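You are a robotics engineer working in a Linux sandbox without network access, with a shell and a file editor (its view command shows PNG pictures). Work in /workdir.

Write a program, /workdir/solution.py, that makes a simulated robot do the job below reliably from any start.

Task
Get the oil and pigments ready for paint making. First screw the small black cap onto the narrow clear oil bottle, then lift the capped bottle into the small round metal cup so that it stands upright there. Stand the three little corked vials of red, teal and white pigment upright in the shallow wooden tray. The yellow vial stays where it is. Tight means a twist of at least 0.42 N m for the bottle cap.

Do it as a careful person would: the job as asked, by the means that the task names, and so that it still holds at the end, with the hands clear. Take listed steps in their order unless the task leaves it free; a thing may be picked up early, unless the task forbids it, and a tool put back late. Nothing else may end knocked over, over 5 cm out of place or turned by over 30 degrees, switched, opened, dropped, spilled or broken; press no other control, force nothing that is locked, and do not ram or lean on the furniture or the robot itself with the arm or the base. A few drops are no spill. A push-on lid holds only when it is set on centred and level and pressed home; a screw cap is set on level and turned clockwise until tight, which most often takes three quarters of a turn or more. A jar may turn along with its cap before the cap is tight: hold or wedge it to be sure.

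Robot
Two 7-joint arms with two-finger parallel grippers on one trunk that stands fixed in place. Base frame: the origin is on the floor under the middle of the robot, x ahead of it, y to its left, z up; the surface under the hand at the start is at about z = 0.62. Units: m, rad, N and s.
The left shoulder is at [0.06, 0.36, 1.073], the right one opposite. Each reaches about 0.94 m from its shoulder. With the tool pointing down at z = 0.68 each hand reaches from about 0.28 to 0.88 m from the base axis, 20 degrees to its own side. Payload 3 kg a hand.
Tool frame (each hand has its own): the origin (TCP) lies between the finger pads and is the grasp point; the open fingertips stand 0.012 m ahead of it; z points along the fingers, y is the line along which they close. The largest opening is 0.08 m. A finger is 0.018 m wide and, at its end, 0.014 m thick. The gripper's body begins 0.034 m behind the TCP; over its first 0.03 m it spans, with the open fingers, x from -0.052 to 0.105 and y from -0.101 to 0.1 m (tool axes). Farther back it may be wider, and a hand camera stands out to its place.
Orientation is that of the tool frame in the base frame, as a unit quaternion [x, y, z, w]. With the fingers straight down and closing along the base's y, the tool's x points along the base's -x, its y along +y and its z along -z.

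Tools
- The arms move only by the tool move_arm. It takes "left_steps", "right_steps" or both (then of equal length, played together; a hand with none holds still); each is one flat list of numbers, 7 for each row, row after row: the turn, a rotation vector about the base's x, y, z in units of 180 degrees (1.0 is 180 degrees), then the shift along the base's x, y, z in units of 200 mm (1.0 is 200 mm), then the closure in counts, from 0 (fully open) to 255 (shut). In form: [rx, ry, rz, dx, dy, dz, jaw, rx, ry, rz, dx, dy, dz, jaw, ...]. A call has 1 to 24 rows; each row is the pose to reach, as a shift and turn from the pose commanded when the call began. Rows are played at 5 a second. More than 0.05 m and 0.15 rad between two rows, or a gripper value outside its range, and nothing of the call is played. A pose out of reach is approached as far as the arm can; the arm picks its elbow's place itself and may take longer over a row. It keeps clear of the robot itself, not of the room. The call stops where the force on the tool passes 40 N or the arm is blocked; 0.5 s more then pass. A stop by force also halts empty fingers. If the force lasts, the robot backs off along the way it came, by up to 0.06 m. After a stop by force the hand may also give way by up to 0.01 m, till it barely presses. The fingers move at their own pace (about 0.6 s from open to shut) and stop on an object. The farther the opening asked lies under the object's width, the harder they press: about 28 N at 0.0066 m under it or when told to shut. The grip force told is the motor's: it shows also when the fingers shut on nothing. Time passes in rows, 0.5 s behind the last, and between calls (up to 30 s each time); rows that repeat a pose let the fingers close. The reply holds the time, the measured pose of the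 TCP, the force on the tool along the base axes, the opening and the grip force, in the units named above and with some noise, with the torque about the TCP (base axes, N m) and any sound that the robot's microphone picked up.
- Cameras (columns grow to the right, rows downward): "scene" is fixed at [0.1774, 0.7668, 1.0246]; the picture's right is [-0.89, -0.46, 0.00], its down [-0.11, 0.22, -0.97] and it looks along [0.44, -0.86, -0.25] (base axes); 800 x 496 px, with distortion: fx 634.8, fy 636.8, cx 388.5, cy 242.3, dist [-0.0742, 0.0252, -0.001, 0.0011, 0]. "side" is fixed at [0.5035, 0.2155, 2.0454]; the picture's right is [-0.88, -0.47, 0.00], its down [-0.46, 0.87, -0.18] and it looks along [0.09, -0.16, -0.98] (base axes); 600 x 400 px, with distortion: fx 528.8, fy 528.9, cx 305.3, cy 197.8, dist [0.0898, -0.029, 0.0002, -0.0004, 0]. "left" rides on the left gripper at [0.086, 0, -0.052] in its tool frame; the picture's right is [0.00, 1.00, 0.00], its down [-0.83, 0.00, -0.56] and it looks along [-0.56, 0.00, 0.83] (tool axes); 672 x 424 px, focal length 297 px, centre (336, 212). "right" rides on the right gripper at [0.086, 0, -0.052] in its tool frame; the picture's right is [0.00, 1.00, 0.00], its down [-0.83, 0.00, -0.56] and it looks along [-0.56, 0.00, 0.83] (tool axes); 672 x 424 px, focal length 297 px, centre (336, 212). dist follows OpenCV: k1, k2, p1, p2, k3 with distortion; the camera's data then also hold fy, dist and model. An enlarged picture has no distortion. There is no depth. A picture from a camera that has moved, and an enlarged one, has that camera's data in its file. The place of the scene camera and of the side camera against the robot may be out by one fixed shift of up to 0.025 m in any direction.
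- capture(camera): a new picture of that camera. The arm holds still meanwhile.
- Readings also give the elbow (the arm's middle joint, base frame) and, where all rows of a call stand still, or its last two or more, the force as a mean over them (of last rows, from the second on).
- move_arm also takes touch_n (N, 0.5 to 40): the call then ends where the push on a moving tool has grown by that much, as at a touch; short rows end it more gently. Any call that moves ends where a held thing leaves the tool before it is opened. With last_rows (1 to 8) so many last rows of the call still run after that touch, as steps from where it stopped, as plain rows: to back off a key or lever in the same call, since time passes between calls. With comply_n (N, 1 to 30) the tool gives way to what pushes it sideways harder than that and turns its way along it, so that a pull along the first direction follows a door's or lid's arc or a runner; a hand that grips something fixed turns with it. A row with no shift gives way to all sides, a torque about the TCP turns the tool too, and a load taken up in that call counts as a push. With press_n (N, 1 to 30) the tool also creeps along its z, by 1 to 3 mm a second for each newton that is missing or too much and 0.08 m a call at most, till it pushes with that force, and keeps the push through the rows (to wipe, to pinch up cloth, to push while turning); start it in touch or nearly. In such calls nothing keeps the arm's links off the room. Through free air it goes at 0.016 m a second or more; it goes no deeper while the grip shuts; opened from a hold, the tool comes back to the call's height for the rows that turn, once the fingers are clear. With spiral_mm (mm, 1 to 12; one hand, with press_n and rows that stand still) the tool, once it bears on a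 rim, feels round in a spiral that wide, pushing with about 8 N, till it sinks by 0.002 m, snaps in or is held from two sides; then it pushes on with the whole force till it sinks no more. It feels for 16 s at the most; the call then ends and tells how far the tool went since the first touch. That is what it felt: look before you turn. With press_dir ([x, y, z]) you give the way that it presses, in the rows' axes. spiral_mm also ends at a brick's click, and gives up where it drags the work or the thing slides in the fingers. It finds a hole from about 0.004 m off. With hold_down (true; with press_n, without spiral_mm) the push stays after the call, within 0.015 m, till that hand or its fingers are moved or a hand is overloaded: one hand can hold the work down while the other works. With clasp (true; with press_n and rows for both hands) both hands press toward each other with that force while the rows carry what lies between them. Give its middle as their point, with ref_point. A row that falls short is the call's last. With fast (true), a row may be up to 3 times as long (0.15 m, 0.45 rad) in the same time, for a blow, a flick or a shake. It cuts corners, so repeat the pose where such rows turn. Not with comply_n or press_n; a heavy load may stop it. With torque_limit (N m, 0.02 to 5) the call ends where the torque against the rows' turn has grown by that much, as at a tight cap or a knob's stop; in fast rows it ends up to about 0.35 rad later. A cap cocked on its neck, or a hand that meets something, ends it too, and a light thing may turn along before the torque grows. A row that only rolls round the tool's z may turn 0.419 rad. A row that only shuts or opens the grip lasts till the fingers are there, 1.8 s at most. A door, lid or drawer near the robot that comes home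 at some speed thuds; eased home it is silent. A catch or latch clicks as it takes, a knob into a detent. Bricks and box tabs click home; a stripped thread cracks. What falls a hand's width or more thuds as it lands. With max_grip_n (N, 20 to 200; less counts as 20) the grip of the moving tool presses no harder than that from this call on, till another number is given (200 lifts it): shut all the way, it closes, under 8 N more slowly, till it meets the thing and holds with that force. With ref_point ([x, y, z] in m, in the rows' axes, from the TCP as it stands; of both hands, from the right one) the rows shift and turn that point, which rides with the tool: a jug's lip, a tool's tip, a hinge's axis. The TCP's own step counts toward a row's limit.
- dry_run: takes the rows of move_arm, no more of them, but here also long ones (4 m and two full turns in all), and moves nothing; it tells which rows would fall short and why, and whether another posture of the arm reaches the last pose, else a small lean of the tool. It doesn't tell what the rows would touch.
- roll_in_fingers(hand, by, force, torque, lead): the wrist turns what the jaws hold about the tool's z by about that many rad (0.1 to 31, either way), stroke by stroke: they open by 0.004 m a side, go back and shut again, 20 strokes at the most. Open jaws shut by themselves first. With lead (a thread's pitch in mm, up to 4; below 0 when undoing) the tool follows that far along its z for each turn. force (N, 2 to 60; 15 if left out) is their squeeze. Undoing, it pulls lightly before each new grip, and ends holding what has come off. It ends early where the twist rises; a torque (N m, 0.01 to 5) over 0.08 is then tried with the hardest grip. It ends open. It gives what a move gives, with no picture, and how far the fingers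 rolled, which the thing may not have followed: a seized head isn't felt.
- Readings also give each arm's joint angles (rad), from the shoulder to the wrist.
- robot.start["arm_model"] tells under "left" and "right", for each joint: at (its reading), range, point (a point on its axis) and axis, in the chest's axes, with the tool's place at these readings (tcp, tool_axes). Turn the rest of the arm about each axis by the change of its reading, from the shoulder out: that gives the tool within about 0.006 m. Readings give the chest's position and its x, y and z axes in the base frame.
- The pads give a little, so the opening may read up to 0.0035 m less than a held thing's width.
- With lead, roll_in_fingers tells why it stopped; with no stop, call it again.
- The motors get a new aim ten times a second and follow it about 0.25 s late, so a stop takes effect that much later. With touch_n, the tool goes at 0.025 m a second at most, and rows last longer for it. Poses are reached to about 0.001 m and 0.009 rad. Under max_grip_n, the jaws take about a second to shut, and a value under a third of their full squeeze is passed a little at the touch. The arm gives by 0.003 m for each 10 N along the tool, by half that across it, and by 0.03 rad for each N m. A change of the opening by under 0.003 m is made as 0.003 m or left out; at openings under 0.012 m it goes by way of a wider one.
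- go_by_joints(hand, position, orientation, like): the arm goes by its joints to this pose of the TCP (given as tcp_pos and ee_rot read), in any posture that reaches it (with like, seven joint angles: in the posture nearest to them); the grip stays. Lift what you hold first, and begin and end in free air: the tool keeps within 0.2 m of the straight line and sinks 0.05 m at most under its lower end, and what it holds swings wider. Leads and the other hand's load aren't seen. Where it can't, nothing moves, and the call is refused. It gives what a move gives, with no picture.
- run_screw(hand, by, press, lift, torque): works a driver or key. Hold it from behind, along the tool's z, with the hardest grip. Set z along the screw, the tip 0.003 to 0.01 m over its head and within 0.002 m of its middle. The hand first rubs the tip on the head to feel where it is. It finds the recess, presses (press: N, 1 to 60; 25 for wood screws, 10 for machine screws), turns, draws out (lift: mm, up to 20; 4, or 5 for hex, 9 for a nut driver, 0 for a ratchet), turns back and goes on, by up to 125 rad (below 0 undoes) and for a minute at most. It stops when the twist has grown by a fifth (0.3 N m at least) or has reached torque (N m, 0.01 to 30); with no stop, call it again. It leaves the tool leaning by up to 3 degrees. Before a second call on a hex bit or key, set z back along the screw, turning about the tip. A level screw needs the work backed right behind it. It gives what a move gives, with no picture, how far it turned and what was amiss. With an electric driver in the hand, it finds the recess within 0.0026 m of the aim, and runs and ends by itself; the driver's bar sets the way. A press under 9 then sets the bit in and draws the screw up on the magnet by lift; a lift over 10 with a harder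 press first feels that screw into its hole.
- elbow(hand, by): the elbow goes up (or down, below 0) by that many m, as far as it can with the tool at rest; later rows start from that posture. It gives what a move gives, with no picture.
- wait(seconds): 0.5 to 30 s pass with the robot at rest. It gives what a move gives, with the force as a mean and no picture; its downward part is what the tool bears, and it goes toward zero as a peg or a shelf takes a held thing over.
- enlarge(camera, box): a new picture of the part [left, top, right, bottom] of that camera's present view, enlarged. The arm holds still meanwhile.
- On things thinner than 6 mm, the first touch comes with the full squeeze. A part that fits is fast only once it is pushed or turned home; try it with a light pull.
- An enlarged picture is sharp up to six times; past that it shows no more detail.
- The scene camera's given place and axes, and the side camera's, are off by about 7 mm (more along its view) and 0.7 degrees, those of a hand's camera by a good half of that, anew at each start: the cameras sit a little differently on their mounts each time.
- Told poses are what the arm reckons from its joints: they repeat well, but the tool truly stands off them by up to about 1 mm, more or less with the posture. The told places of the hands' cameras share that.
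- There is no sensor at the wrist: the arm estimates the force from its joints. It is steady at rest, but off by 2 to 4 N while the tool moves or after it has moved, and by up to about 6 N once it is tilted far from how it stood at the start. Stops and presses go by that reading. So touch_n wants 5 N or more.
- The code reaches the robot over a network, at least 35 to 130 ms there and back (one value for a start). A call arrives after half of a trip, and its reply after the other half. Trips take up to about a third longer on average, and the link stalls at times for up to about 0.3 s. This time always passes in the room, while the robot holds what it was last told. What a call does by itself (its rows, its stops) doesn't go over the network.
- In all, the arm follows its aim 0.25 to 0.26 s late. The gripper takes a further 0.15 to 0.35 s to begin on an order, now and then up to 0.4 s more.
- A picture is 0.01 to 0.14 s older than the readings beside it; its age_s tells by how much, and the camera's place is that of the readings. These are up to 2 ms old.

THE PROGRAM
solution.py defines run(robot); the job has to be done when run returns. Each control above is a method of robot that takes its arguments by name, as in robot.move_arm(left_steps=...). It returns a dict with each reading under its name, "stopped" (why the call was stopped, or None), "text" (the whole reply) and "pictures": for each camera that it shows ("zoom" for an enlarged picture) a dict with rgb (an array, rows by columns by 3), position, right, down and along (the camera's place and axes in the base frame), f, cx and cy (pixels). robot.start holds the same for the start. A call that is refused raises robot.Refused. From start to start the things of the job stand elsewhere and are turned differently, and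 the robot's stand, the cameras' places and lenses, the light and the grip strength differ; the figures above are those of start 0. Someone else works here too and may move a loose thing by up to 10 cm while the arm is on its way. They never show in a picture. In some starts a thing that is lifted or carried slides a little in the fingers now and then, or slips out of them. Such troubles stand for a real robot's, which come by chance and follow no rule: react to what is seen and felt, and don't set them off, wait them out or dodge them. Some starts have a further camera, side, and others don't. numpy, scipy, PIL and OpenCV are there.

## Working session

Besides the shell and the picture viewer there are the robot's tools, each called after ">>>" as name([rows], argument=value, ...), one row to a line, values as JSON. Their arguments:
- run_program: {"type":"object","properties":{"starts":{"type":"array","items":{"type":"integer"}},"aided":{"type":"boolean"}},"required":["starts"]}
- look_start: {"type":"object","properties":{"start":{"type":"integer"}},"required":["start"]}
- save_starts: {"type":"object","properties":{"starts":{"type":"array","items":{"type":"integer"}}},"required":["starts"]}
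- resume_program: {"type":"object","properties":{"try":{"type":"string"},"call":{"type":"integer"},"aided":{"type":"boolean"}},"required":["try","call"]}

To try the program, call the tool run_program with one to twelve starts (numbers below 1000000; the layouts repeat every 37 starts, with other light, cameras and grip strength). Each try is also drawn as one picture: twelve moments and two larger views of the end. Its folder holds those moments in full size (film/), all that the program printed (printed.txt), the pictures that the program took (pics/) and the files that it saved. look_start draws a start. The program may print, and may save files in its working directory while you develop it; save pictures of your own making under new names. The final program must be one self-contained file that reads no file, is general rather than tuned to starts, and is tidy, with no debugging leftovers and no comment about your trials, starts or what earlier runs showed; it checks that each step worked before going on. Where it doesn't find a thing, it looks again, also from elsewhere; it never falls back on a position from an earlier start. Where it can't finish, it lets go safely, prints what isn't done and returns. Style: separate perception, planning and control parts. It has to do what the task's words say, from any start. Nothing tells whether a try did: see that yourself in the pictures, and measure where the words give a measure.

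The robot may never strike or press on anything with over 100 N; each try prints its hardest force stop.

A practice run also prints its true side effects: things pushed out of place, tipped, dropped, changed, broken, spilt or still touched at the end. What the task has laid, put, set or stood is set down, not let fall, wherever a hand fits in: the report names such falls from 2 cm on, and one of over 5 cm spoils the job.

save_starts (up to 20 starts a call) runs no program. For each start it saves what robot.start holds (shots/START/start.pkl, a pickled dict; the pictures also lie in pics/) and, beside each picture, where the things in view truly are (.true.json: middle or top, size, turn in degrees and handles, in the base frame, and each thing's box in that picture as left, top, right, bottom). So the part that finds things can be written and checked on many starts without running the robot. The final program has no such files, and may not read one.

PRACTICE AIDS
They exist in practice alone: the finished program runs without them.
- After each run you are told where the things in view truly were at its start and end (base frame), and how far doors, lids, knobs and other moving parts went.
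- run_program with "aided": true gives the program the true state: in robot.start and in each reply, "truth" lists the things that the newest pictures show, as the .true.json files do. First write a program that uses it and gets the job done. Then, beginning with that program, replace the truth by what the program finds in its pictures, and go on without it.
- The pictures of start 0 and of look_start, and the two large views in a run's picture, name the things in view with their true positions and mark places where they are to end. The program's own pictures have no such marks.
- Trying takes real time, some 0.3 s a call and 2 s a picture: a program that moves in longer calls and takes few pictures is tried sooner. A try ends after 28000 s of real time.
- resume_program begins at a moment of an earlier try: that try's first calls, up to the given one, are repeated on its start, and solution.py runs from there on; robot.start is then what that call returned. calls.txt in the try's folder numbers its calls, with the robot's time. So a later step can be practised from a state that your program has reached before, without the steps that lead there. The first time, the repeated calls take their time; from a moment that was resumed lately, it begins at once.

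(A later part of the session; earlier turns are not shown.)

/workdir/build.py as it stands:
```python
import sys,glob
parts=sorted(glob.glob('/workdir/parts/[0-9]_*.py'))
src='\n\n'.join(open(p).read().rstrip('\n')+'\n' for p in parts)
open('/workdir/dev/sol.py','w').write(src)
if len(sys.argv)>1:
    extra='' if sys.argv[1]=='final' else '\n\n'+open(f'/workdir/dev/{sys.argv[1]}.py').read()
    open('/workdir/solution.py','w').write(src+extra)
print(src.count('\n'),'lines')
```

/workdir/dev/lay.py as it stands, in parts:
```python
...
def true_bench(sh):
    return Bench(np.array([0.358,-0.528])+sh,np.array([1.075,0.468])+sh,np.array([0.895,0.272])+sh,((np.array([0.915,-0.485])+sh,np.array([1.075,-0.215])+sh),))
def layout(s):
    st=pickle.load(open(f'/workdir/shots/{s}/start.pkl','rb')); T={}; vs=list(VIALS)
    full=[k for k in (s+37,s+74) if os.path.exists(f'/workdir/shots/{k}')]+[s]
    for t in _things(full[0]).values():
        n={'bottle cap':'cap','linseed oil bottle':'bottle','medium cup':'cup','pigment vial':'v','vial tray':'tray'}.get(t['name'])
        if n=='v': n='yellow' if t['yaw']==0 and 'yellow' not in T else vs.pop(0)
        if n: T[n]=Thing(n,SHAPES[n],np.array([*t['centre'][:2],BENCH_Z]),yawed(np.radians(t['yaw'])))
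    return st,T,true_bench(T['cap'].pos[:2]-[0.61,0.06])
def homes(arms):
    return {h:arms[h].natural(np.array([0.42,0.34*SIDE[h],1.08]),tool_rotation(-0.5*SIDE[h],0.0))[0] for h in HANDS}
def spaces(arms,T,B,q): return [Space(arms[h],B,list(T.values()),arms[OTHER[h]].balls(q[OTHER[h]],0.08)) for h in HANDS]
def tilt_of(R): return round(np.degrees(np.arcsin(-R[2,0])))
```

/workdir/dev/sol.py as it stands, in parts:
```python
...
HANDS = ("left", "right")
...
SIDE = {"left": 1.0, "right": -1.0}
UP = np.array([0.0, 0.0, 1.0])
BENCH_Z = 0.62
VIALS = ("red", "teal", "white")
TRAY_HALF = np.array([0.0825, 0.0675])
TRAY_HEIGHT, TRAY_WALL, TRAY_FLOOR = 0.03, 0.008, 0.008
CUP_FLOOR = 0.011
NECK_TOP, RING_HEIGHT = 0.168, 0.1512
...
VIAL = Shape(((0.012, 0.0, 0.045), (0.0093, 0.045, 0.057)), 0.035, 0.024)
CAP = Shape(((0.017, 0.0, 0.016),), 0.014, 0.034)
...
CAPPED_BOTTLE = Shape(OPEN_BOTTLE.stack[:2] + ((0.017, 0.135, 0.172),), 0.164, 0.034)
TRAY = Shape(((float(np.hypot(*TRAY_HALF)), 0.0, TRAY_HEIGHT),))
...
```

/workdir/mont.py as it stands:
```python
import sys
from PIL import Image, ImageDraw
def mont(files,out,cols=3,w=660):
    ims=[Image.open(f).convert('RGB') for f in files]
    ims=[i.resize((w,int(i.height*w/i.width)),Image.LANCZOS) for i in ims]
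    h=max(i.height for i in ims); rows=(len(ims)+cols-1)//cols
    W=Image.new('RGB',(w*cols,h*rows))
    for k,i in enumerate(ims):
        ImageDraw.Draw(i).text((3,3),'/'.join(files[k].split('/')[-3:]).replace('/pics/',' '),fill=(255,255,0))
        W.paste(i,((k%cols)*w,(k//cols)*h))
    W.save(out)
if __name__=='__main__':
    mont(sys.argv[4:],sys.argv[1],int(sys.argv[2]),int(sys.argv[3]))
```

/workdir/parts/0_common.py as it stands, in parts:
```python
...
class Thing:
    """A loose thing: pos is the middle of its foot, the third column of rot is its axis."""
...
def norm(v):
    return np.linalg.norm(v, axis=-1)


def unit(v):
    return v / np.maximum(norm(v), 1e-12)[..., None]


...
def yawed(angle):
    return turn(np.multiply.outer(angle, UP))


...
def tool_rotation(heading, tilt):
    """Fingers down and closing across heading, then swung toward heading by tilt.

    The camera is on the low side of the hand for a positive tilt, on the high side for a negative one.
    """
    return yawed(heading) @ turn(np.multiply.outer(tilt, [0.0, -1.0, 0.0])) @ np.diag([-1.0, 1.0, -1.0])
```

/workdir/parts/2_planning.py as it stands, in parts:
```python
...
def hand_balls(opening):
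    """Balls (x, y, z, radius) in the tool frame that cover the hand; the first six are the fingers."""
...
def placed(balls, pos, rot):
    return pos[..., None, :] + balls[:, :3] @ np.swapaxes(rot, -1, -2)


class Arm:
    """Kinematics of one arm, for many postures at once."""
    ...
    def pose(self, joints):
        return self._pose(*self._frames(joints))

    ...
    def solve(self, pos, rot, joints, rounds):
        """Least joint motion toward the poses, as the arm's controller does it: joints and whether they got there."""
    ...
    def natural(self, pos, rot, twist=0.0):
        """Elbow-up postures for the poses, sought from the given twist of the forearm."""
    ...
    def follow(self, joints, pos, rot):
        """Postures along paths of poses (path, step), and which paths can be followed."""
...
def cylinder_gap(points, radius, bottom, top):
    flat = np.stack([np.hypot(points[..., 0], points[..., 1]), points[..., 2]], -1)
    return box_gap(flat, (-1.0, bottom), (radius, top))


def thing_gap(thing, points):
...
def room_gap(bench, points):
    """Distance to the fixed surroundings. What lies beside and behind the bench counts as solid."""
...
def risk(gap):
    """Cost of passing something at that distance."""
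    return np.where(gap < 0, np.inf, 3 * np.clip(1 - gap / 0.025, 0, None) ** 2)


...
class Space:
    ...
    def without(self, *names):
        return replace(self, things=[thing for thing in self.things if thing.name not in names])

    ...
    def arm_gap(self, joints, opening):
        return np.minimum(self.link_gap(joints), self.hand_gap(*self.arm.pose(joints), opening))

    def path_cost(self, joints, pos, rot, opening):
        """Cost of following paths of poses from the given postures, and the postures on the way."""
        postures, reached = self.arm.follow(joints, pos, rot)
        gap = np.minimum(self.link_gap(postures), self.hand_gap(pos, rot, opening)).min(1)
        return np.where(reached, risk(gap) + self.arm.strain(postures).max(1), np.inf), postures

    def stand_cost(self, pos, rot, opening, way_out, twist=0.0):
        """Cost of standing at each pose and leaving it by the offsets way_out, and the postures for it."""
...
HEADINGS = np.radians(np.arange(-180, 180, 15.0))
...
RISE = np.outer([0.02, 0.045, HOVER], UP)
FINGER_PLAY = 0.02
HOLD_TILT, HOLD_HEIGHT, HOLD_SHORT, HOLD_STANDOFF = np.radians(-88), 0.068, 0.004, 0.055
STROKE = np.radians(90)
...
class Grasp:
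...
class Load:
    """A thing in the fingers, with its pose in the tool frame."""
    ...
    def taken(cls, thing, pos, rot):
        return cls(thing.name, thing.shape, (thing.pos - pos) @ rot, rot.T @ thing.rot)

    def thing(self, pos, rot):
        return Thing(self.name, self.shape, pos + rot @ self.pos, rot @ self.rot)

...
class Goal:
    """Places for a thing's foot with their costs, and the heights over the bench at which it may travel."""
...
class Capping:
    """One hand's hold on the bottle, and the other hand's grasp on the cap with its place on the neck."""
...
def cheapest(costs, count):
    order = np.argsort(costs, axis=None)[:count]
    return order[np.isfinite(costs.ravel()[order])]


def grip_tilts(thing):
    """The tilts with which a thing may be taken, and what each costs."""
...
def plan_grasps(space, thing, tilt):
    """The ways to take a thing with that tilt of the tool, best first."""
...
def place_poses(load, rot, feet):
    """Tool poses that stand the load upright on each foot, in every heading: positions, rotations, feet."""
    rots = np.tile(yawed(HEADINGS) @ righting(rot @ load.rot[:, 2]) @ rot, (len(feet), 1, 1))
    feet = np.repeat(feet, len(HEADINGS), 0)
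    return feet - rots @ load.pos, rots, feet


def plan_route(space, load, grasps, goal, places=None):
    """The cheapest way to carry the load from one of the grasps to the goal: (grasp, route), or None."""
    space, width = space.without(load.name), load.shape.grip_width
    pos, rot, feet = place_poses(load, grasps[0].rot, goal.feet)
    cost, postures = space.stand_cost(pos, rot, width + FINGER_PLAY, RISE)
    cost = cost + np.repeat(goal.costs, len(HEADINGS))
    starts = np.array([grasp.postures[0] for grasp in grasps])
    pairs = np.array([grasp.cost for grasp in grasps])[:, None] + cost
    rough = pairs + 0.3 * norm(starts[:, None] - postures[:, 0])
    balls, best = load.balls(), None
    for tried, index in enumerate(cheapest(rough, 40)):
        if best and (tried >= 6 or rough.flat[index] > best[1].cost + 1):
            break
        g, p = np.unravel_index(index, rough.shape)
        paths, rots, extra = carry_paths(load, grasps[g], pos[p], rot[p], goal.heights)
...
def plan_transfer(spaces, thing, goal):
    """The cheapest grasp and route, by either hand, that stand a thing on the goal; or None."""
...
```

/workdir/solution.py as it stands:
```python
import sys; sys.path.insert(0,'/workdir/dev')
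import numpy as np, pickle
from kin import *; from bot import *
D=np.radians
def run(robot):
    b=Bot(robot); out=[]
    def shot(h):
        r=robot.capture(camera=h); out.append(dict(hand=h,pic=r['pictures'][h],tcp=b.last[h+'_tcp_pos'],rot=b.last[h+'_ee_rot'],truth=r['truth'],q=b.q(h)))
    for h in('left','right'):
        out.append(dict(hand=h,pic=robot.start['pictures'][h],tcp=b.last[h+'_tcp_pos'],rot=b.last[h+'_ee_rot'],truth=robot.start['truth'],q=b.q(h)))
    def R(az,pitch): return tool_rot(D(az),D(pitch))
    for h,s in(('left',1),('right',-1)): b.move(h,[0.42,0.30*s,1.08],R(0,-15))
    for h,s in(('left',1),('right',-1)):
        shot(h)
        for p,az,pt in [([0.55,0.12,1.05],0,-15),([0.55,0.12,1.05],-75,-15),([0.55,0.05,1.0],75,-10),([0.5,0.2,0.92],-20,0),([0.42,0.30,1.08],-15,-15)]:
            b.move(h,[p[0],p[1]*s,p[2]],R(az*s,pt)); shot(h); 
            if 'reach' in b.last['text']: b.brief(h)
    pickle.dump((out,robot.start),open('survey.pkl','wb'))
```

```bash
cd /workdir && cat >> parts/2_planning.py <<'E'


def free_spots(bench, things, thing, near, count):
    """Spots on the bare bench with room around them for that thing, the nearest to near first."""
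    margin = thing.shape.radius + 0.04
    grid = np.meshgrid(*(np.arange(low + margin, high - margin, 0.03) for low, high in zip(bench.low, bench.high)))
    feet = np.stack([*grid, np.full_like(grid[0], BENCH_Z)], -1).reshape(-1, 3)
    low = feet + 0.01 * UP
    gaps = [room_gap(bench, low)] + [thing_gap(other, low) for other in things if other.name != thing.name]
    gaps += [norm(feet - other.pos) - other.shape.radius for other in things if other.shape is TRAY]
    feet = feet[np.min(gaps, axis=0) > thing.shape.radius + 0.03]
    return feet[np.argsort(norm(feet[:, :2] - near[:2]))[:count]]


def bench_goal(feet, near, heights=(0.02, 0.045, 0.08)):
    return Goal(feet, 8 * norm(feet[:, :2] - near[:2]), heights)


def cup_goal(cup):
    return Goal((cup.pos + CUP_FLOOR * UP)[None], np.zeros(1), (0.08, 0.1))


def tray_goal(spaces, tray, vial, later):
    """Places for a vial in the tray, priced so that those to come later still find room."""
    half = TRAY_HALF - TRAY_WALL - VIAL.radius - 0.009
    grid = np.meshgrid(np.linspace(-half[0], half[0], 7), np.linspace(-half[1], half[1], 5))
    feet = tray.pos + np.stack([*grid, np.full_like(grid[0], TRAY_FLOOR)], -1).reshape(-1, 3) @ tray.rot.T
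    standing = [other for other in spaces[0].things if other.shape is VIAL and other.name != vial.name]
    feet = feet[np.min([thing_gap(other, feet + 0.02 * UP) for other in standing], axis=0) > VIAL.radius + 0.01]
    costs = 0.5 * np.abs(tray.local(feet)[:, :2] / half).max(1) ** 4
    if later and len(feet):
        own, spots, blocking = [], [], []
        balls = hand_balls(VIAL.grip_width + FINGER_PLAY)
        for space in spaces:
            for tilt, price in grip_tilts(vial):
                rot = np.tile(tool_rotation(HEADINGS[::2], np.full(len(HEADINGS[::2]), tilt)), (len(feet), 1, 1))
                spot = np.repeat(np.arange(len(feet)), len(HEADINGS[::2]))
                pos = feet[spot] + VIAL.grip_height * UP
                cost = space.without(vial.name).stand_cost(pos, rot, VIAL.grip_width + FINGER_PLAY, RISE[-1:])[0]
                keep = cheapest(cost, 200)
                local = placed(balls, pos[keep], rot[keep])[:, None] - feet[:, None]
                gap = (cylinder_gap(local, VIAL.radius, 0.0, VIAL.height) - balls[:, 3]).min(-1)
                apart = norm(feet[spot[keep], None] - feet) - 2 * VIAL.radius - 0.008
                own.append(cost[keep] + price + costs[spot[keep]])
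                spots.append(spot[keep])
                blocking.append(risk(np.minimum(gap, apart)))
        own, spots, blocking = np.concatenate(own), np.concatenate(spots), np.concatenate(blocking)

        def cost_to_come(prices, count):
            if count == 1 or not np.isfinite(prices).any():
                return prices.min(initial=np.inf)
            return min(prices[spots == k].min() + cost_to_come(prices + blocking[:, k], count - 1)
                       for k in set(spots[np.isfinite(prices)]))

        to_come = np.minimum([cost_to_come(own + blocking[:, k], later) for k in range(len(feet))], 50)
        costs = costs + to_come - to_come.min()
    keep = cheapest(costs, 12 if later else len(costs))
    return Goal(feet[keep], costs[keep], (0.045, 0.08, 0.2))


def plan_staging(spaces, thing, goal):
    """A transfer to a spot on the bench from which the goal can be reached with a new grasp; or None."""
    things, bench = spaces[0].things, spaces[0].bench
    feet = free_spots(bench, things, thing, thing.pos, 1000)
    handy = np.array([0.62, np.clip(goal.feet[0, 1], -0.15, 0.15)])
    for foot in feet[np.argsort(norm(feet[:, :2] - handy) + 0.3 * norm(feet - thing.pos))][:24:3]:
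        if norm(foot - thing.pos) > 0.04 or not thing.upright:
            plan = plan_transfer(spaces, thing, bench_goal(foot[None], foot))
            if plan and plan_transfer(spaces, Thing(thing.name, thing.shape, foot), goal):
                return plan
    return None


def plan_holds(space, bottle, count):
    """The ways to hold the standing bottle from the side, under its shoulder, best first."""
    headings = SIDE[space.arm.hand] * -np.radians(np.arange(10.0, 140.0, 10.0)) + np.pi
    rot = tool_rotation(headings, np.full(len(headings), HOLD_TILT))
    ahead = unit(rot[..., 2] * (1, 1, 0))
    pos = bottle.pos + HOLD_HEIGHT * UP - HOLD_SHORT * ahead
    way_out = np.stack([-HOLD_STANDOFF * back * ahead + up * UP for back, up in ((0.5, 0), (1, 0), (1, 0.04), (1, 0.09))], 1)
    holds = []
    for twist in (0.0, 1.8, -1.8):
        cost, postures = space.without("bottle").stand_cost(pos, rot, 0.08, way_out, twist)
        holds += [Grasp(space.arm.hand, pos[k], rot[k], postures[k], cost[k]) for k in cheapest(cost, count)]
    return sorted(holds, key=lambda hold: hold.cost)[:count]


def neck_goal(bottle):
    return Goal((bottle.pos + NECK_TOP * UP)[None], np.zeros(1), (NECK_TOP + 0.03,))


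def stroke_costs(space, pos, rot, joints):
    """For poses on the cap: the cost of turning clockwise by one stroke from each."""
    rots = yawed(np.linspace(0, -STROKE, 7)) @ rot[:, None]
    return space.path_cost(joints, np.repeat(pos[:, None], 7, 1), rots, CAP.grip_width + 0.01)[0]


def plan_cap_route(space, load, grasps, bottle):
    """The way to bring the cap onto the neck in a heading from which it can be screwed on."""
    goal = neck_goal(bottle)
    pos, rot, _ = place_poses(load, grasps[0].rot, goal.feet)
    pos = pos - 0.012 * UP
    joints, reached = space.arm.natural(pos, rot)
    headings = np.where(reached, stroke_costs(space.without("bottle", "cap"), pos, rot, joints), np.inf)
    return plan_route(space, load, grasps, goal, headings)


def plan_capping(spaces, bottle, cap):
    """The cheapest hold on the bottle beside which the other hand can fetch the cap and screw it on; or None."""
    best = None
    things = [thing for thing in spaces[0].things if thing.name != "bottle"] + [bottle]
    for holder, turner in (spaces, spaces[::-1]):
        for hold in plan_holds(replace(holder, things=things), bottle, 4):
            if best and hold.cost > best.cost - 1:
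                break
            beside = replace(turner, things=things, other_arm=holder.arm.balls(hold.postures[0], 2 * bottle.shape.radius))
            grasps = plan_grasps(beside, cap, 0.0)
            plan = grasps and plan_cap_route(beside, Load.taken(cap, grasps[0].pos, grasps[0].rot), grasps, bottle)
            if plan and (not best or hold.cost + plan[1].cost < best.cost):
                best = Capping(hold, plan[0], hold.cost + plan[1].cost)
    return best


def plan_work_spot(spaces, bottle, cap):
    """A low carry of the open bottle to the nearest spot where it can be held and capped; or None."""
    best, found = None, 0
    for foot in free_spots(spaces[0].bench, spaces[0].things, bottle, bottle.pos, 250):
        capping = norm(foot - bottle.pos) > 0.02 and plan_capping(spaces, replace(bottle, pos=foot), cap)
        plan = capping and plan_transfer(spaces, bottle, bench_goal(foot[None], bottle.pos, (0.007,)))
        if plan:
            found += 1
            if not best or capping.cost + plan[1].cost < best[0]:
                best = capping.cost + plan[1].cost, plan
            if found >= 4:
                break
    return best and best[1]


def plan_transit(space, start, end, rest, opening):
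    """Postures that lead an empty arm from start to end through free air; or None."""
    arm = space.arm
    nodes = [start, end, rest]
    for joints in (start, end):
        pos, rot = arm.pose(joints)
        back = unit((arm.points[0] - pos) * (1, 1, 0))
        offsets = np.array([UP * up + back * away for up, away in ((0.07, 0), (0.15, 0), (0.25, 0.05), (0.05, 0.1),
                                                                    (0.15, 0.15), (0.3, 0.2))])
        path = pos + offsets[:, None] * np.linspace(0.2, 1, 5)[:, None]
        postures, reached = arm.follow(np.tile(joints, (len(path), 1)), path, np.broadcast_to(rot, path.shape + (3,)))
        nodes += list(postures[reached, -1])
    nodes += [(node + rest) / 2 for node in nodes[3:]]
    gaps = space.arm_gap(np.array(nodes), opening)

    def leg_cost(a, b):
        joints = np.linspace(nodes[a], nodes[b], 3 + int(np.abs(nodes[a] - nodes[b]).max() / 0.03))
        pos = arm.pose(joints)[0]
        gap = space.arm_gap(joints, opening)
        wanted = np.minimum(0.03, np.minimum(gaps[0] + 0.2 * norm(pos - origin), gaps[1] + 0.2 * norm(pos - target)))
        low = np.clip(1 - (pos[1:, 2] - BENCH_Z) / 0.24, 0, None) @ norm(np.diff(pos[:, :2], axis=0))
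        return np.inf if (gap < wanted - 0.006).any() else 0.3 + norm(nodes[a] - nodes[b]) + 30 * low

    origin, target = arm.pose(start)[0], arm.pose(end)[0]
    queue, settled = [(0.0, 0.0, True, [0])], set()
    while queue:
        _, spent, checked, way = heapq.heappop(queue)
        here = way[-1]
        if here in settled:
            continue
        if not checked:
            spent += leg_cost(way[-2], here)
            if np.isfinite(spent):
                heapq.heappush(queue, (spent + norm(nodes[here] - end), spent, True, way))
        elif here == 1:
            return [nodes[k] for k in way[1:]]
        else:
            settled.add(here)
            for k in set(range(len(nodes))) - settled:
                guess = spent + 0.3 + norm(nodes[k] - nodes[here]) + norm(nodes[k] - end)
                heapq.heappush(queue, (guess, spent, False, way + [k]))
    return None
E
python3 - <<'E'
p='/workdir/parts/2_planning.py'; s=open(p).read()
s=s.replace("def plan_route(space, load, grasps, goal, places=None):","def plan_route(space, load, grasps, goal, heading_costs=0.0):")
s=s.replace("    cost = cost + np.repeat(goal.costs, len(HEADINGS))\n","    cost = cost + np.repeat(goal.costs, len(HEADINGS)) + heading_costs\n")
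open(p,'w').write(s)
p='/workdir/dev/lay.py'; s=open(p).read()
s=s.replace("    for t in _things(full[0]).values():","    th={}\n    for k in full: th.update(_things(k))\n    for t in th.values():")
s=s.replace("    return st,T,true_bench(","    if 'cap' not in T: T['cap']=Thing('cap',CAP,T['yellow'].pos+[-0.18,0.36,0])\n    return st,T,true_bench(")
open(p,'w').write(s)
E
cat > dev/t2.py <<'E'
from lay import *
S=[int(a) for a in sys.argv[1:]] or range(37)
for s in S:
    st,T,B=layout(s); arms={h:Arm(st,h) for h in HANDS}; q=homes(arms); t=time.time(); o=f"{s} n{len(T)} {T['bottle'].pos[:2]} "
    sp=lambda: spaces(arms,T,B,q)
    def tr(g):
        way=plan_transit(sp()[HANDS.index(g.hand)],q[g.hand],g.postures[-1],q[g.hand],0.08); return 'NOWAY' if way is None else f'w{len(way)}'
    def f(p): return 'NONE' if not p else '%s%d %.1f %s'%(p[0].hand[0],tilt_of(p[0].rot),p[1].cost,tr(p[0]))
    c=plan_capping(sp(),T['bottle'],T['cap'])
    if not c or c.cost>6:
        if c: o+='(%.1f) '%c.cost
        p=plan_work_spot(sp(),T['bottle'],T['cap']); o+='move '+f(p)
        if p: o+=f' to {p[1].foot[:2]} '; T['bottle'].pos=p[1].foot; c=plan_capping(sp(),T['bottle'],T['cap'])
    if c: o+='hold %s az%d %.1f/%.1f %s'%(c.hold.hand[0],np.degrees(np.arctan2(c.hold.rot[1,2],c.hold.rot[0,2])),c.hold.cost,c.cost,tr(c.hold))
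    del T['cap']; T['bottle'].shape=CAPPED_BOTTLE
    p=plan_transfer(sp(),T['bottle'],cup_goal(T['cup'])); o+=' | cup '+f(p); T['bottle'].pos=T['cup'].pos+UP*CUP_FLOOR
    vs=[v for v in VIALS if v in T]
    for k,v in enumerate(vs):
        g=tray_goal(sp(),T['tray'],T[v],2-k); p=plan_transfer(sp(),T[v],g); o+=' | '
        if not p:
            p=plan_staging(sp(),T[v],g); o+='stage '+f(p)+' '
            if p: T[v].pos=p[1].foot; p=plan_transfer(sp(),T[v],g)
        o+=f(p)
        if p: T[v].pos=p[1].foot
    print(o,'%.0fs'%(time.time()-t),flush=True)
E
python3 build.py && cd dev && export OMP_NUM_THREADS=1 && (timeout 550 python3 t2.py $(seq 0 18) > a.txt 2>&1 & timeout 550 python3 t2.py $(seq 19 36) > b.txt 2>&1; wait; cat a.txt b.txt)
```

```text
697 lines
0 n8 [0.584 0.334] move l0 0.9 w1 to [0.58  0.234] hold l az-40 0.0/7.5 w1 | cup l0 0.4 w1 | stage l0 0.2 w2 r-40 13.9 w2 | stage NONE NONE | r-40 9.5 w1 26s
1 n8 [0.499 0.283] move l15 3.9 w1 to [ 0.63  -0.056] hold r az80 0.2/5.9 w1 | cup l0 0.5 w2 | stage NONE NONE | r-28 12.3 w2 | r-28 3.3 w2 40s
2 n8 [0.417 0.33 ] (13.9) move l15 1.2 w1 to [0.44  0.304] hold l az-50 0.1/11.4 w2 | cup l-30 2.2 w1 | r0 4.1 w2 | r0 2.1 w2 | r0 1.8 w1 29s
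3 n8 [0.381 0.236] move l15 1.6 w1 to [0.44  0.234] hold r az59 1.2/6.7 w1 | cup r30 1.6 w1 | r0 4.0 w1 | r0 1.9 w1 | r0 1.3 w1 19s
4 n8 [0.556 0.231] hold l az-40 0.0/6.0 w1 | cup r0 1.4 w1 | r0 3.7 w2 | r0 1.7 w1 | stage NONE NONE 12s
5 n8 [0.594 0.406] move l0 1.0 w1 to [0.51  0.334] hold r az59 1.5/6.5 w1 | cup l-45 2.6 w1 | r-28 4.3 w2 | r15 2.8 w2 | r15 2.4 w1 33s
6 n8 [0.519 0.197] (11.4) move l0 0.3 w1 to [0.55  0.194] hold l az-80 0.0/6.8 w1 | cup l-60 6.4 w1 | l0 3.8 w2 | l0 1.5 w2 | stage NONE NONE 24s
7 n8 [0.633 0.343] move l0 1.6 w1 to [0.58  0.224] hold l az-59 0.0/4.3 w1 | cup l15 1.1 w1 | r15 3.1 w2 | r0 2.4 w1 | r15 7.1 w2 33s
8 n8 [0.578 0.501] move l0 2.2 w1 to [0.49  0.304] hold r az59 1.2/7.1 w1 | cup l15 1.3 w1 | stage NONE NONE | stage NONE NONE | r-28 3.5 w1 47s
9 n8 [0.562 0.415] move l0 1.2 w1 to [0.55  0.274] hold l az-59 0.0/7.6 w1 | cup l-60 7.4 w1 | r15 5.1 w2 | r0 1.9 w2 | r-40 8.6 w2 36s
10 n8 [ 0.554 -0.032] hold r az29 1.2/5.7 w1 | cup l15 1.0 w1 | r-28 5.9 w1 | r15 4.9 w1 | r0 1.5 w1 12s
11 n8 [0.5   0.213] (6.1) move l0 0.2 w1 to [0.48  0.194] hold r az80 0.0/4.9 w1 | cup l-45 3.4 w1 | stage NONE NONE | stage r0 0.6 w1 r-40 11.5 w1 | r15 4.2 w1 37s
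12 n8 [0.5   0.334] move l0 0.9 w1 to [0.46  0.264] hold r az59 1.2/9.5 w1 | cup l0 0.7 w1 | r0 6.3 w2 | r15 3.6 w1 | r15 2.4 w1 16s
13 n8 [0.502 0.207] (11.3) move l0 0.3 w1 to [0.49  0.174] hold l az-130 0.2/11.0 NOWAY | cup l0 0.4 w1 | r0 4.5 w2 | r0 3.1 w2 | r0 2.1 w2 20s
14 n8 [0.479 0.29 ] move l0 0.5 w1 to [0.53  0.284] hold l az-40 0.0/8.2 w1 | cup l0 0.4 w1 | stage NONE NONE | stage NONE NONE | r-28 6.2 w2 34s
15 n8 [0.589 0.185] move l0 0.4 w1 to [0.56  0.224] hold l az-50 0.0/5.6 w1 | cup r15 0.9 w1 | r0 4.3 w2 | r0 1.7 w1 | r0 1.5 w1 19s
16 n8 [0.582 0.271] move l0 0.3 w1 to [0.55  0.254] hold l az-40 0.0/5.1 w1 | cup l-45 4.1 w1 | r15 4.8 w2 | r0 2.1 w1 | r0 1.2 w2 24s
17 n8 [0.586 0.182] hold l az-59 0.0/4.3 w3 | cup l15 1.0 w1 | r-40 8.9 w1 | r-28 8.1 w1 | r15 4.7 w1 9s
18 n8 [0.424 0.183] move l0 0.6 w1 to [0.44  0.204] hold r az59 2.5/8.6 w1 | cup r15 1.0 w1 | r0 4.3 w2 | r0 1.9 w2 | r0 1.5 w2 19s
19 n8 [0.518 0.048] hold r az70 0.0/4.9 w1 | cup l15 1.2 w1 | r15 4.4 w2 | r15 3.5 w1 | r0 2.4 w1 10s
20 n8 [0.675 0.038] move l0 0.5 w1 to [ 0.66  -0.016] hold r az80 0.0/4.3 w1 | cup l15 0.8 w1 | stage NONE NONE | stage NONE NONE | r15 3.0 w1 28s
21 n8 [0.617 0.307] move r30 6.2 NOWAY to [0.38  0.224] hold r az70 1.5/9.5 w1 | cup l15 1.3 w1 | r0 3.7 w1 | l15 2.0 w2 | r0 1.3 w1 37s
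22 n8 [0.431 0.181] hold r az80 0.1/5.2 w1 | cup r45 2.9 w1 | r0 4.4 w2 | r0 1.8 w2 | r0 2.0 w1 26s
23 n8 [0.621 0.229] move l30 3.0 w1 to [0.56  0.204] hold l az-50 0.0/5.9 w1 | cup r45 3.2 w1 | r0 4.7 w2 | r0 2.0 w2 | r0 1.5 w1 30s
24 n8 [0.564 0.477] move l0 1.9 w1 to [0.46  0.334] hold r az59 1.9/7.1 w1 | cup l-60 5.7 w1 | r0 4.2 w2 | r0 1.6 w2 | stage NONE NONE 35s
25 n8 [0.47  0.226] (6.2) move l0 0.3 w1 to [0.46  0.204] hold r az59 1.2/6.0 w1 | cup r45 5.0 w1 | r0 3.8 w2 | r0 1.9 w2 | r0 1.9 w1 25s
26 n8 [0.528 0.222] (8.3) move l0 0.2 w1 to [0.55  0.234] hold l az-40 0.0/5.6 w1 | cup NONE | r-28 5.4 w1 | r15 9.3 w2 | r15 2.1 w1 20s
27 n8 [0.635 0.439] move l0 1.6 w1 to [0.55  0.274] hold l az-59 0.0/7.5 w1 | cup l0 1.7 w1 | l-48 14.4 w2 | stage NONE NONE | stage NONE NONE 44s
28 n8 [0.625 0.259] move l30 3.0 w1 to [0.56  0.224] hold l az-50 0.0/5.6 w1 | cup l-45 3.4 w1 | r0 5.7 w1 | r0 5.5 w2 | r0 1.5 w2 32s
29 n8 [0.676 0.281] move l30 4.4 w1 to [0.58  0.224] hold l az-59 0.0/5.8 w1 | cup l15 0.9 w1 | r-40 8.3 w1 | r-40 7.3 w2 | r-28 3.3 w2 38s
30 n8 [0.579 0.402] move l0 1.5 w1 to [0.46  0.364] hold r az59 1.8/8.4 w1 | cup l0 0.7 w1 | stage NONE NONE | stage NONE NONE | r-28 3.3 w2 35s
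31 n8 [0.686 0.453] move l30 3.5 w1 to [0.55  0.244] hold l az-40 0.2/7.2 w1 | cup l0 1.1 w1 | r-28 5.4 w2 | r15 4.5 w2 | r15 2.0 w1 40s
32 n8 [0.544 0.297] (9.4) move l0 0.3 w1 to [0.51  0.284] hold r az59 1.2/8.6 w1 | cup l0 0.4 w1 | stage l15 8.6 w2 r-28 5.9 w2 | r-40 8.1 w2 | r15 2.3 w1 33s
33 n7 [0.524 0.239] (11.3) move l0 0.3 w1 to [0.55  0.254] hold l az-50 0.0/5.0 w1 | cup l30 2.4 w1 | l15 5.6 w2 | r-40 8.5 w2 | r15 2.1 w1 25s
34 n8 [0.589 0.269] move l0 0.4 w1 to [0.58  0.224] hold l az-59 0.0/4.3 w1 | cup l-45 3.1 w1 | r0 4.0 w2 | r0 1.7 w1 | r0 1.2 w1 24s
35 n8 [0.68  0.326] move l30 6.9 w1 to [0.58  0.224] hold l az-59 0.0/4.3 w1 | cup l15 0.9 w1 | stage NONE NONE | r0 1.2 w1 | r0 0.9 w1 29s
36 n8 [0.631 0.437] move l0 1.9 w1 to [0.52  0.284] hold r az49 1.8/7.5 w1 | cup r45 2.6 w1 | l0 3.8 w2 | r0 1.7 w1 | r0 1.3 w1 31s
```

```bash
cd /workdir/dev && cat > t3.py <<'E'
from lay import *
import sol
for s in map(int,sys.argv[1:]):
    st,T,B=layout(s); arms={h:Arm(st,h) for h in HANDS}; q=homes(arms); sp=lambda: spaces(arms,T,B,q)
    del T['cap']; T['bottle'].shape=CAPPED_BOTTLE; T['bottle'].pos=T['cup'].pos+UP*CUP_FLOOR
    print(s,'tray',T['tray'].pos[:2],np.degrees(np.arctan2(T['tray'].rot[1,0],T['tray'].rot[0,0])).round(),'cup',T['cup'].pos[:2],'shift',B.fan-[0.895,0.272],{v:tuple(T[v].pos[:2].round(2).tolist()) for v in VIALS+('yellow',) if v in T})
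    g=tray_goal(sp(),T['tray'],T['red'],2); print('  goal costs',g.costs.round(1))
    for S in sp():
        o=[]
        for tilt,_ in grip_tilts(T['red']):
            n=[plan_grasps(S,T[v],tilt) for v in VIALS if v in T]
            R=tool_rotation(0.,tilt); L=Load.taken(T['red'],T['red'].grip_point,R); pos,rot,feet=place_poses(L,R,g.feet)
            c=S.without('red').stand_cost(pos,rot,0.044,RISE)[0]
            o.append('%d: %s ->%d(%.1f)'%(np.degrees(tilt).round(),[len(k) for k in n],np.isfinite(c).sum(),c.min()))
        print('  ',S.arm.hand,' | '.join(o))
E
python3 t3.py 0 1 4 6 8 11 14 20 24 27 30 35
```

```text
0 tray [ 0.89  -0.088] 92.0 cup [0.698 0.042] shift [0. 0.] {'red': (0.5, -0.08), 'teal': (0.76, -0.19), 'white': (0.56, -0.28), 'yellow': (0.79, -0.3)}
  goal costs [0.  0.  0.  0.  0.  0.  0.  0.  0.  0.1 0.1 0.1]
   left 0: [23, 0, 0] ->0(inf) | 15: [22, 0, 4] ->0(inf) | -15: [24, 0, 4] ->0(inf) | -28: [16, 0, 4] ->0(inf) | -40: [13, 0, 4] ->0(inf) | -48: [4, 0, 1] ->0(inf)
   right 0: [24, 24, 24] ->0(inf) | 15: [23, 23, 24] ->0(inf) | -15: [24, 24, 24] ->0(inf) | -28: [17, 15, 20] ->0(inf) | -40: [15, 14, 17] ->1(4.6) | -48: [12, 9, 16] ->0(inf)
1 tray [ 0.86 -0.13] 162.0 cup [0.451 0.134] shift [-0.1  -0.05] {'red': (0.5, -0.06), 'teal': (0.42, -0.04), 'white': (0.36, -0.35), 'yellow': (0.69, -0.35)}
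  goal costs [0.5 0.5 0.6 0.6 0.6 0.6 0.9 1.  1.  1.  1.1 1.4]
   left 0: [24, 24, 0] ->0(inf) | 15: [15, 7, 0] ->0(inf) | -15: [17, 8, 1] ->0(inf) | -28: [9, 5, 3] ->0(inf) | -40: [9, 1, 3] ->0(inf) | -48: [0, 0, 4] ->0(inf)
   right 0: [24, 24, 24] ->0(inf) | 15: [23, 18, 15] ->0(inf) | -15: [24, 20, 15] ->0(inf) | -28: [17, 10, 15] ->0(inf) | -40: [13, 2, 14] ->0(inf) | -48: [9, 0, 14] ->0(inf)
4 tray [ 0.561 -0.1  ] 1.0 cup [ 0.763 -0.035] shift [0. 0.] {'red': (0.55, 0.07), 'teal': (0.71, -0.39), 'white': (0.89, -0.31), 'yellow': (0.79, -0.3)}
  goal costs [0.5 0.5 0.5 0.5 0.9 0.9 0.9 0.9 0.9 0.9 0.9 0.9]
   left 0: [24, 0, 0] ->40(1.1) | 15: [24, 0, 0] ->29(1.1) | -15: [24, 0, 0] ->36(1.1) | -28: [21, 0, 0] ->27(1.3) | -40: [14, 0, 0] ->20(1.4) | -48: [8, 0, 0] ->14(1.6)
   right 0: [24, 24, 0] ->40(1.1) | 15: [22, 23, 0] ->36(1.1) | -15: [24, 24, 0] ->36(1.1) | -28: [19, 24, 0] ->32(1.2) | -40: [11, 12, 0] ->32(1.4) | -48: [5, 7, 0] ->25(1.6)
6 tray [ 0.695 -0.02 ] -17.0 cup [0.892 0.048] shift [0.   0.05] {'red': (0.52, -0.15), 'teal': (0.57, -0.13), 'white': (0.85, -0.05), 'yellow': (0.79, -0.25)}
  goal costs [0.5 0.5 0.5 0.5 0.8 0.8 0.8 0.8 0.9 0.9 0.9 0.9]
   left 0: [24, 24, 0] ->30(1.2) | 15: [17, 22, 0] ->28(1.1) | -15: [19, 23, 0] ->28(1.1) | -28: [5, 10, 0] ->23(1.2) | -40: [2, 7, 0] ->11(1.8) | -48: [0, 2, 0] ->7(2.3)
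   right 0: [24, 24, 0] ->40(1.2) | 15: [23, 23, 0] ->30(1.1) | -15: [23, 23, 0] ->30(1.3) | -28: [10, 16, 0] ->24(1.4) | -40: [4, 13, 0] ->11(1.4) | -48: [3, 9, 0] ->10(1.6)
8 tray [ 0.815 -0.006] -5.0 cup [0.775 0.138] shift [0.  0.1] {'red': (0.66, 0.26), 'teal': (0.63, -0.01), 'white': (0.52, -0.31), 'yellow': (0.79, -0.2)}
  goal costs [0.5 0.5 0.6 0.6 0.9 1.  1.2 1.3 1.6 1.8 1.9 2. ]
   left 0: [8, 24, 0] ->0(inf) | 15: [8, 24, 2] ->0(inf) | -15: [4, 24, 2] ->0(inf) | -28: [10, 22, 3] ->0(inf) | -40: [8, 12, 3] ->0(inf) | -48: [5, 6, 2] ->0(inf)
   right 0: [0, 24, 24] ->0(inf) | 15: [0, 24, 24] ->0(inf) | -15: [0, 24, 24] ->0(inf) | -28: [0, 24, 16] ->0(inf) | -40: [0, 12, 12] ->0(inf) | -48: [0, 9, 10] ->0(inf)
11 tray [ 0.854 -0.096] 70.0 cup [0.875 0.08 ] shift [0.05 0.05] {'red': (0.62, -0.19), 'teal': (0.6, -0.25), 'white': (0.65, -0.38), 'yellow': (0.84, -0.25)}
  goal costs [0.5 0.5 0.5 0.5 0.5 0.6 0.7 0.8 1.  1.5 1.7 1.8]
   left 0: [0, 0, 0] ->0(inf) | 15: [9, 0, 0] ->0(inf) | -15: [9, 0, 0] ->0(inf) | -28: [10, 3, 0] ->0(inf) | -40: [6, 0, 0] ->0(inf) | -48: [4, 0, 0] ->0(inf)
   right 0: [24, 24, 24] ->0(inf) | 15: [24, 24, 24] ->0(inf) | -15: [24, 24, 24] ->0(inf) | -28: [17, 15, 19] ->0(inf) | -40: [12, 8, 13] ->0(inf) | -48: [10, 7, 11] ->0(inf)
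14 tray [0.818 0.025] -18.0 cup [0.658 0.088] shift [-0.05  0.05] {'red': (0.64, -0.14), 'teal': (0.52, -0.32), 'white': (0.75, -0.2), 'yellow': (0.74, -0.25)}
  goal costs [0.2 0.5 0.5 0.5 0.5 0.5 0.6 1.  1.1 1.2 1.3 1.4]
   left 0: [24, 0, 0] ->0(inf) | 15: [11, 0, 0] ->0(inf) | -15: [10, 0, 0] ->0(inf) | -28: [8, 2, 0] ->0(inf) | -40: [5, 3, 0] ->0(inf) | -48: [2, 2, 0] ->0(inf)
   right 0: [24, 24, 17] ->0(inf) | 15: [23, 24, 17] ->0(inf) | -15: [24, 24, 20] ->0(inf) | -28: [24, 19, 6] ->0(inf) | -40: [19, 15, 6] ->0(inf) | -48: [9, 12, 5] ->0(inf)
20 tray [ 0.844 -0.054] 40.0 cup [0.8  0.11] shift [0.05 0.05] {'red': (0.55, 0.1), 'teal': (0.44, -0.05), 'white': (0.74, -0.34), 'yellow': (0.84, -0.25)}
  goal costs [0.2 0.3 0.3 0.5 0.5 0.6 0.6 0.6 0.6 0.6 0.7 0.7]
   left 0: [24, 24, 0] ->0(inf) | 15: [24, 17, 0] ->0(inf) | -15: [24, 17, 0] ->0(inf) | -28: [20, 14, 0] ->0(inf) | -40: [16, 12, 0] ->0(inf) | -48: [14, 12, 0] ->0(inf)
   right 0: [24, 24, 24] ->0(inf) | 15: [23, 19, 24] ->0(inf) | -15: [24, 22, 24] ->0(inf) | -28: [18, 14, 21] ->0(inf) | -40: [9, 12, 10] ->0(inf) | -48: [6, 12, 6] ->0(inf)
24 tray [ 0.612 -0.154] 50.0 cup [0.906 0.093] shift [0.  0.1] {'red': (0.5, 0.15), 'teal': (0.53, 0.02), 'white': (0.85, -0.03), 'yellow': (0.79, -0.2)}
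  goal costs [0.5 0.5 0.5 0.6 0.7 0.7 0.8 0.8 0.8 0.8 0.8 0.8]
   left 0: [24, 24, 0] ->16(1.4) | 15: [24, 23, 0] ->16(1.2) | -15: [24, 24, 0] ->16(1.2) | -28: [17, 20, 0] ->14(1.2) | -40: [15, 15, 0] ->12(2.0) | -48: [15, 14, 0] ->4(3.1)
   right 0: [24, 24, 0] ->32(1.4) | 15: [18, 23, 0] ->24(1.2) | -15: [19, 24, 0] ->24(1.2) | -28: [13, 19, 0] ->28(1.2) | -40: [8, 14, 0] ->27(1.4) | -48: [6, 10, 0] ->21(1.6)
27 tray [0.854 0.031] -6.0 cup [0.75 0.16] shift [0.  0.1] {'red': (0.52, -0.06), 'teal': (0.73, -0.01), 'white': (0.75, -0.24), 'yellow': (0.79, -0.2)}
  goal costs [0.  0.  0.  0.  0.  0.  0.  0.  0.  0.1 0.1 0.1]
   left 0: [24, 16, 0] ->0(inf) | 15: [22, 8, 0] ->0(inf) | -15: [24, 8, 0] ->0(inf) | -28: [18, 8, 0] ->0(inf) | -40: [13, 8, 0] ->0(inf) | -48: [9, 7, 0] ->1(4.4)
   right 0: [24, 16, 24] ->0(inf) | 15: [23, 9, 24] ->0(inf) | -15: [24, 9, 24] ->0(inf) | -28: [18, 9, 16] ->0(inf) | -40: [15, 6, 11] ->0(inf) | -48: [13, 4, 7] ->0(inf)
30 tray [ 0.834 -0.004] -150.0 cup [0.601 0.25 ] shift [0.  0.1] {'red': (0.64, -0.2), 'teal': (0.75, -0.23), 'white': (0.65, -0.08), 'yellow': (0.79, -0.2)}
  goal costs [0.1 0.1 0.2 0.5 0.5 0.5 0.5 0.5 0.5 0.5 0.6 0.7]
   left 0: [0, 0, 24] ->0(inf) | 15: [6, 0, 17] ->0(inf) | -15: [6, 0, 18] ->0(inf) | -28: [9, 0, 14] ->0(inf) | -40: [5, 0, 11] ->0(inf) | -48: [5, 0, 6] ->0(inf)
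   right 0: [24, 18, 24] ->0(inf) | 15: [23, 16, 24] ->0(inf) | -15: [24, 17, 24] ->0(inf) | -28: [24, 12, 24] ->0(inf) | -40: [21, 10, 16] ->0(inf) | -48: [10, 6, 10] ->0(inf)
35 tray [ 0.662 -0.054] 2.0 cup [0.75 0.11] shift [0.   0.05] {'red': (0.84, -0.0), 'teal': (0.68, -0.18), 'white': (0.69, -0.3), 'yellow': (0.79, -0.25)}
  goal costs [0.5 0.5 0.5 0.5 0.9 0.9 0.9 0.9 0.9 0.9 0.9 0.9]
   left 0: [0, 0, 0] ->35(1.2) | 15: [0, 0, 0] ->26(1.1) | -15: [0, 0, 0] ->30(1.3) | -28: [0, 6, 0] ->23(1.2) | -40: [0, 6, 0] ->8(1.4) | -48: [0, 1, 0] ->7(2.0)
   right 0: [0, 24, 24] ->39(1.2) | 15: [0, 24, 23] ->34(1.1) | -15: [0, 24, 24] ->36(1.1) | -28: [0, 24, 24] ->34(1.2) | -40: [0, 16, 19] ->16(1.6) | -48: [0, 6, 9] ->14(1.9)
```

```bash
cd /workdir/dev && cat > t4.py <<'E'
from lay import *
st,T,B=layout(0); A=Arm(st,'right'); print(A.points,A.tcp)
r=np.arange(0.74,0.92,0.002)
for z in(0.655,0.665,0.735,0.79):
  o=[]
  for t in(0,-15,-28,-35,-40,-48,-55,-62,-70,-80):
    pos=np.c_[0.06+r,0*r-0.36,0*r+z]; rot=np.tile(tool_rotation(np.pi,np.radians(t)),(len(r),1,1))
    q,ok=A.natural(pos,rot); q,ok=A.solve(pos,rot,q,60); o.append('%d:%.3f'%(t,r[ok].max()))
  print(z,*o)
sh=np.array([[0.06,0.36],[0.06,-0.36]])
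for s in range(37):
    st,T,B=layout(s); d={n:norm(t.pos[:2]-sh).min() for n,t in T.items()}
    print(s,{n:round(float(v),3) for n,v in d.items() if v>0.80},end='; ')
E
python3 t4.py; ls ../runs/007_start6 ../runs/007_start6/pics | head -50
```

```text
[[ 0.06  -0.36   1.073]
 [ 0.06  -0.36   1.073]
 [ 0.024 -0.369  1.387]
 [ 0.101 -0.342  1.397]
 [ 0.408 -0.239  1.174]
 [ 0.408 -0.239  1.174]
 [ 0.492 -0.212  1.067]] [ 0.492 -0.212  0.967]
../runs/007_start6:
calls.txt
film
film.png
pics
printed.txt
solution.py

../runs/007_start6/pics:
066_zoom.json
066_zoom.png
085_zoom.json
085_zoom.png
099_zoom.json
099_zoom.png
100_left.json
100_left.png
103_zoom.json
103_zoom.png
106_zoom.json
106_zoom.pngTraceback (most recent call last):
  File "/workdir/dev/t4.py", line 8, in <module>
    q,ok=A.natural(pos,rot); q,ok=A.solve(pos,rot,q,60); o.append('%d:%.3f'%(t,r[ok].max()))
                                                                               ~~~~~~~~~^^
    return umr_maximum(a, axis, None, out, keepdims, initial, where)
ValueError: zero-size array to reduction operation maximum which has no identity
```

```bash
cd /workdir/dev && python3 - <<'E'
from lay import *
st,T,B=layout(0); A=Arm(st,'right')
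r=np.arange(0.70,0.80,0.01); z=0.655
for hd in(0,np.pi):
    pos=np.c_[0.06+r,0*r-0.36,0*r+z]; rot=np.tile(tool_rotation(hd,0.),(len(r),1,1))
    q,ok=A.natural(pos,rot); print(np.c_[q,ok,A.pose(q)[0]-pos])
print(A.low,A.high,A.axes)
E
```

```text
[[-0.     1.149 -0.     1.375 -0.     0.618 -0.     1.     0.     0.    -0.   ]
 [-0.     1.178 -0.     1.312 -0.     0.651 -0.     1.     0.     0.    -0.   ]
 [-0.     1.211 -0.     1.245 -0.     0.686 -0.     1.     0.     0.     0.   ]
 [-0.     1.247 -0.     1.171  0.     0.723 -0.     1.     0.     0.    -0.   ]
 [-0.     1.288 -0.     1.089  0.     0.765 -0.     1.    -0.     0.     0.   ]
 [-0.     1.335 -0.     0.995  0.     0.811 -0.     1.    -0.     0.    -0.   ]
 [-0.     1.394 -0.     0.881  0.     0.867 -0.     1.     0.     0.     0.   ]
 [-0.     1.478 -0.     0.719  0.     0.945 -0.     1.     0.     0.     0.   ]
 [ 0.001  1.54  -0.003  0.6    0.003  0.993 -0.001  0.    -0.004  0.     0.001]
 [ 0.001  1.539 -0.003  0.6    0.004  0.981 -0.001  0.    -0.011  0.     0.003]
 [ 0.001  1.538 -0.003  0.6    0.004  0.969 -0.001  0.    -0.018  0.     0.005]]
[[-0.     1.149 -0.     1.375 -0.     0.618 -3.142  1.     0.    -0.     0.   ]
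 [-0.     1.178 -0.     1.312 -0.     0.651 -3.142  1.    -0.     0.     0.   ]
 [-0.     1.211 -0.     1.245  0.     0.686 -3.142  1.     0.     0.     0.   ]
 [-0.     1.247 -0.     1.172  0.     0.723 -3.142  1.     0.     0.     0.   ]
 [-0.     1.287 -0.     1.09   0.     0.764 -3.142  1.     0.     0.    -0.   ]
 [-0.     1.335 -0.     0.996  0.     0.811 -3.142  1.     0.     0.    -0.   ]
 [-0.     1.393 -0.     0.881  0.     0.867 -3.142  1.    -0.     0.     0.   ]
 [-0.     1.477 -0.     0.72   0.     0.945 -3.142  1.    -0.    -0.     0.   ]
 [ 0.001  1.54  -0.003  0.6    0.003  0.993 -3.143  0.    -0.004  0.     0.001]
 [ 0.001  1.539 -0.003  0.6    0.004  0.981 -3.143  0.    -0.011  0.     0.003]
 [ 0.001  1.538 -0.003  0.6    0.004  0.969 -3.143  0.    -0.018  0.     0.005]]
[-2.862 -1.728 -2.862  0.5   -2.862 -0.576 -3.648] [2.862 1.728 2.862 3.037 2.862 3.124 2.077] [[ 0.     0.     1.   ]
 [-0.233  0.972  0.   ]
 [-0.115 -0.028  0.993]
 [-0.324  0.946 -0.011]
 [ 0.653  0.215 -0.726]
 [-0.313  0.95   0.   ]
 [ 0.     0.    -1.   ]]
```

```bash
cd /workdir/dev && sed -i 's/r\[ok\].max())/r[ok].max(initial=0))/' t4.py && python3 t4.py | tail -5; cd .. && python3 mont.py pics/m.png 2 800 runs/007_start6/pics/{066,085,099,106}_zoom.png
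```

```text
0.655 0:0.774 -15:0.816 -28:0.838 -35:0.840 -40:0.840 -48:0.832 -55:0.816 -62:0.000 -70:0.000 -80:0.000
0.665 0:0.778 -15:0.818 -28:0.842 -35:0.846 -40:0.846 -48:0.840 -55:0.826 -62:0.000 -70:0.000 -80:0.000
0.735 0:0.794 -15:0.838 -28:0.866 -35:0.874 -40:0.878 -48:0.880 -55:0.874 -62:0.862 -70:0.000 -80:0.000
0.79 0:0.802 -15:0.848 -28:0.878 -35:0.890 -40:0.896 -48:0.900 -55:0.898 -62:0.892 -70:0.878 -80:0.000
0 {'tray': 0.873}; 1 {'tray': 0.832}; 2 {'cup': 0.864}; 3 {'cup': 0.867}; 4 {'white': 0.835}; 5 {'cup': 0.853}; 6 {'cup': 0.889, 'white': 0.845}; 7 {'white': 0.814}; 8 {'tray': 0.834}; 9 {'cup': 0.872, 'white': 0.829}; 10 {'cup': 0.805}; 11 {'cup': 0.862, 'tray': 0.837}; 12 {}; 13 {}; 14 {'tray': 0.829}; 15 {'cup': 0.821}; 16 {'cup': 0.863}; 17 {'tray': 0.834}; 18 {}; 19 {}; 20 {'tray': 0.842}; 21 {}; 22 {'cup': 0.883}; 23 {'cup': 0.888}; 24 {'cup': 0.887, 'white': 0.854}; 25 {'cup': 0.88}; 26 {'cup': 0.875}; 27 {'tray': 0.859}; 28 {'cup': 0.815}; 29 {'tray': 0.828}; 30 {'tray': 0.852}; 31 {}; 32 {'tray': 0.805}; 33 {'teal': 0.806}; 34 {'cup': 0.852}; 35 {'red': 0.861}; 36 {'cup': 0.885}; 
```

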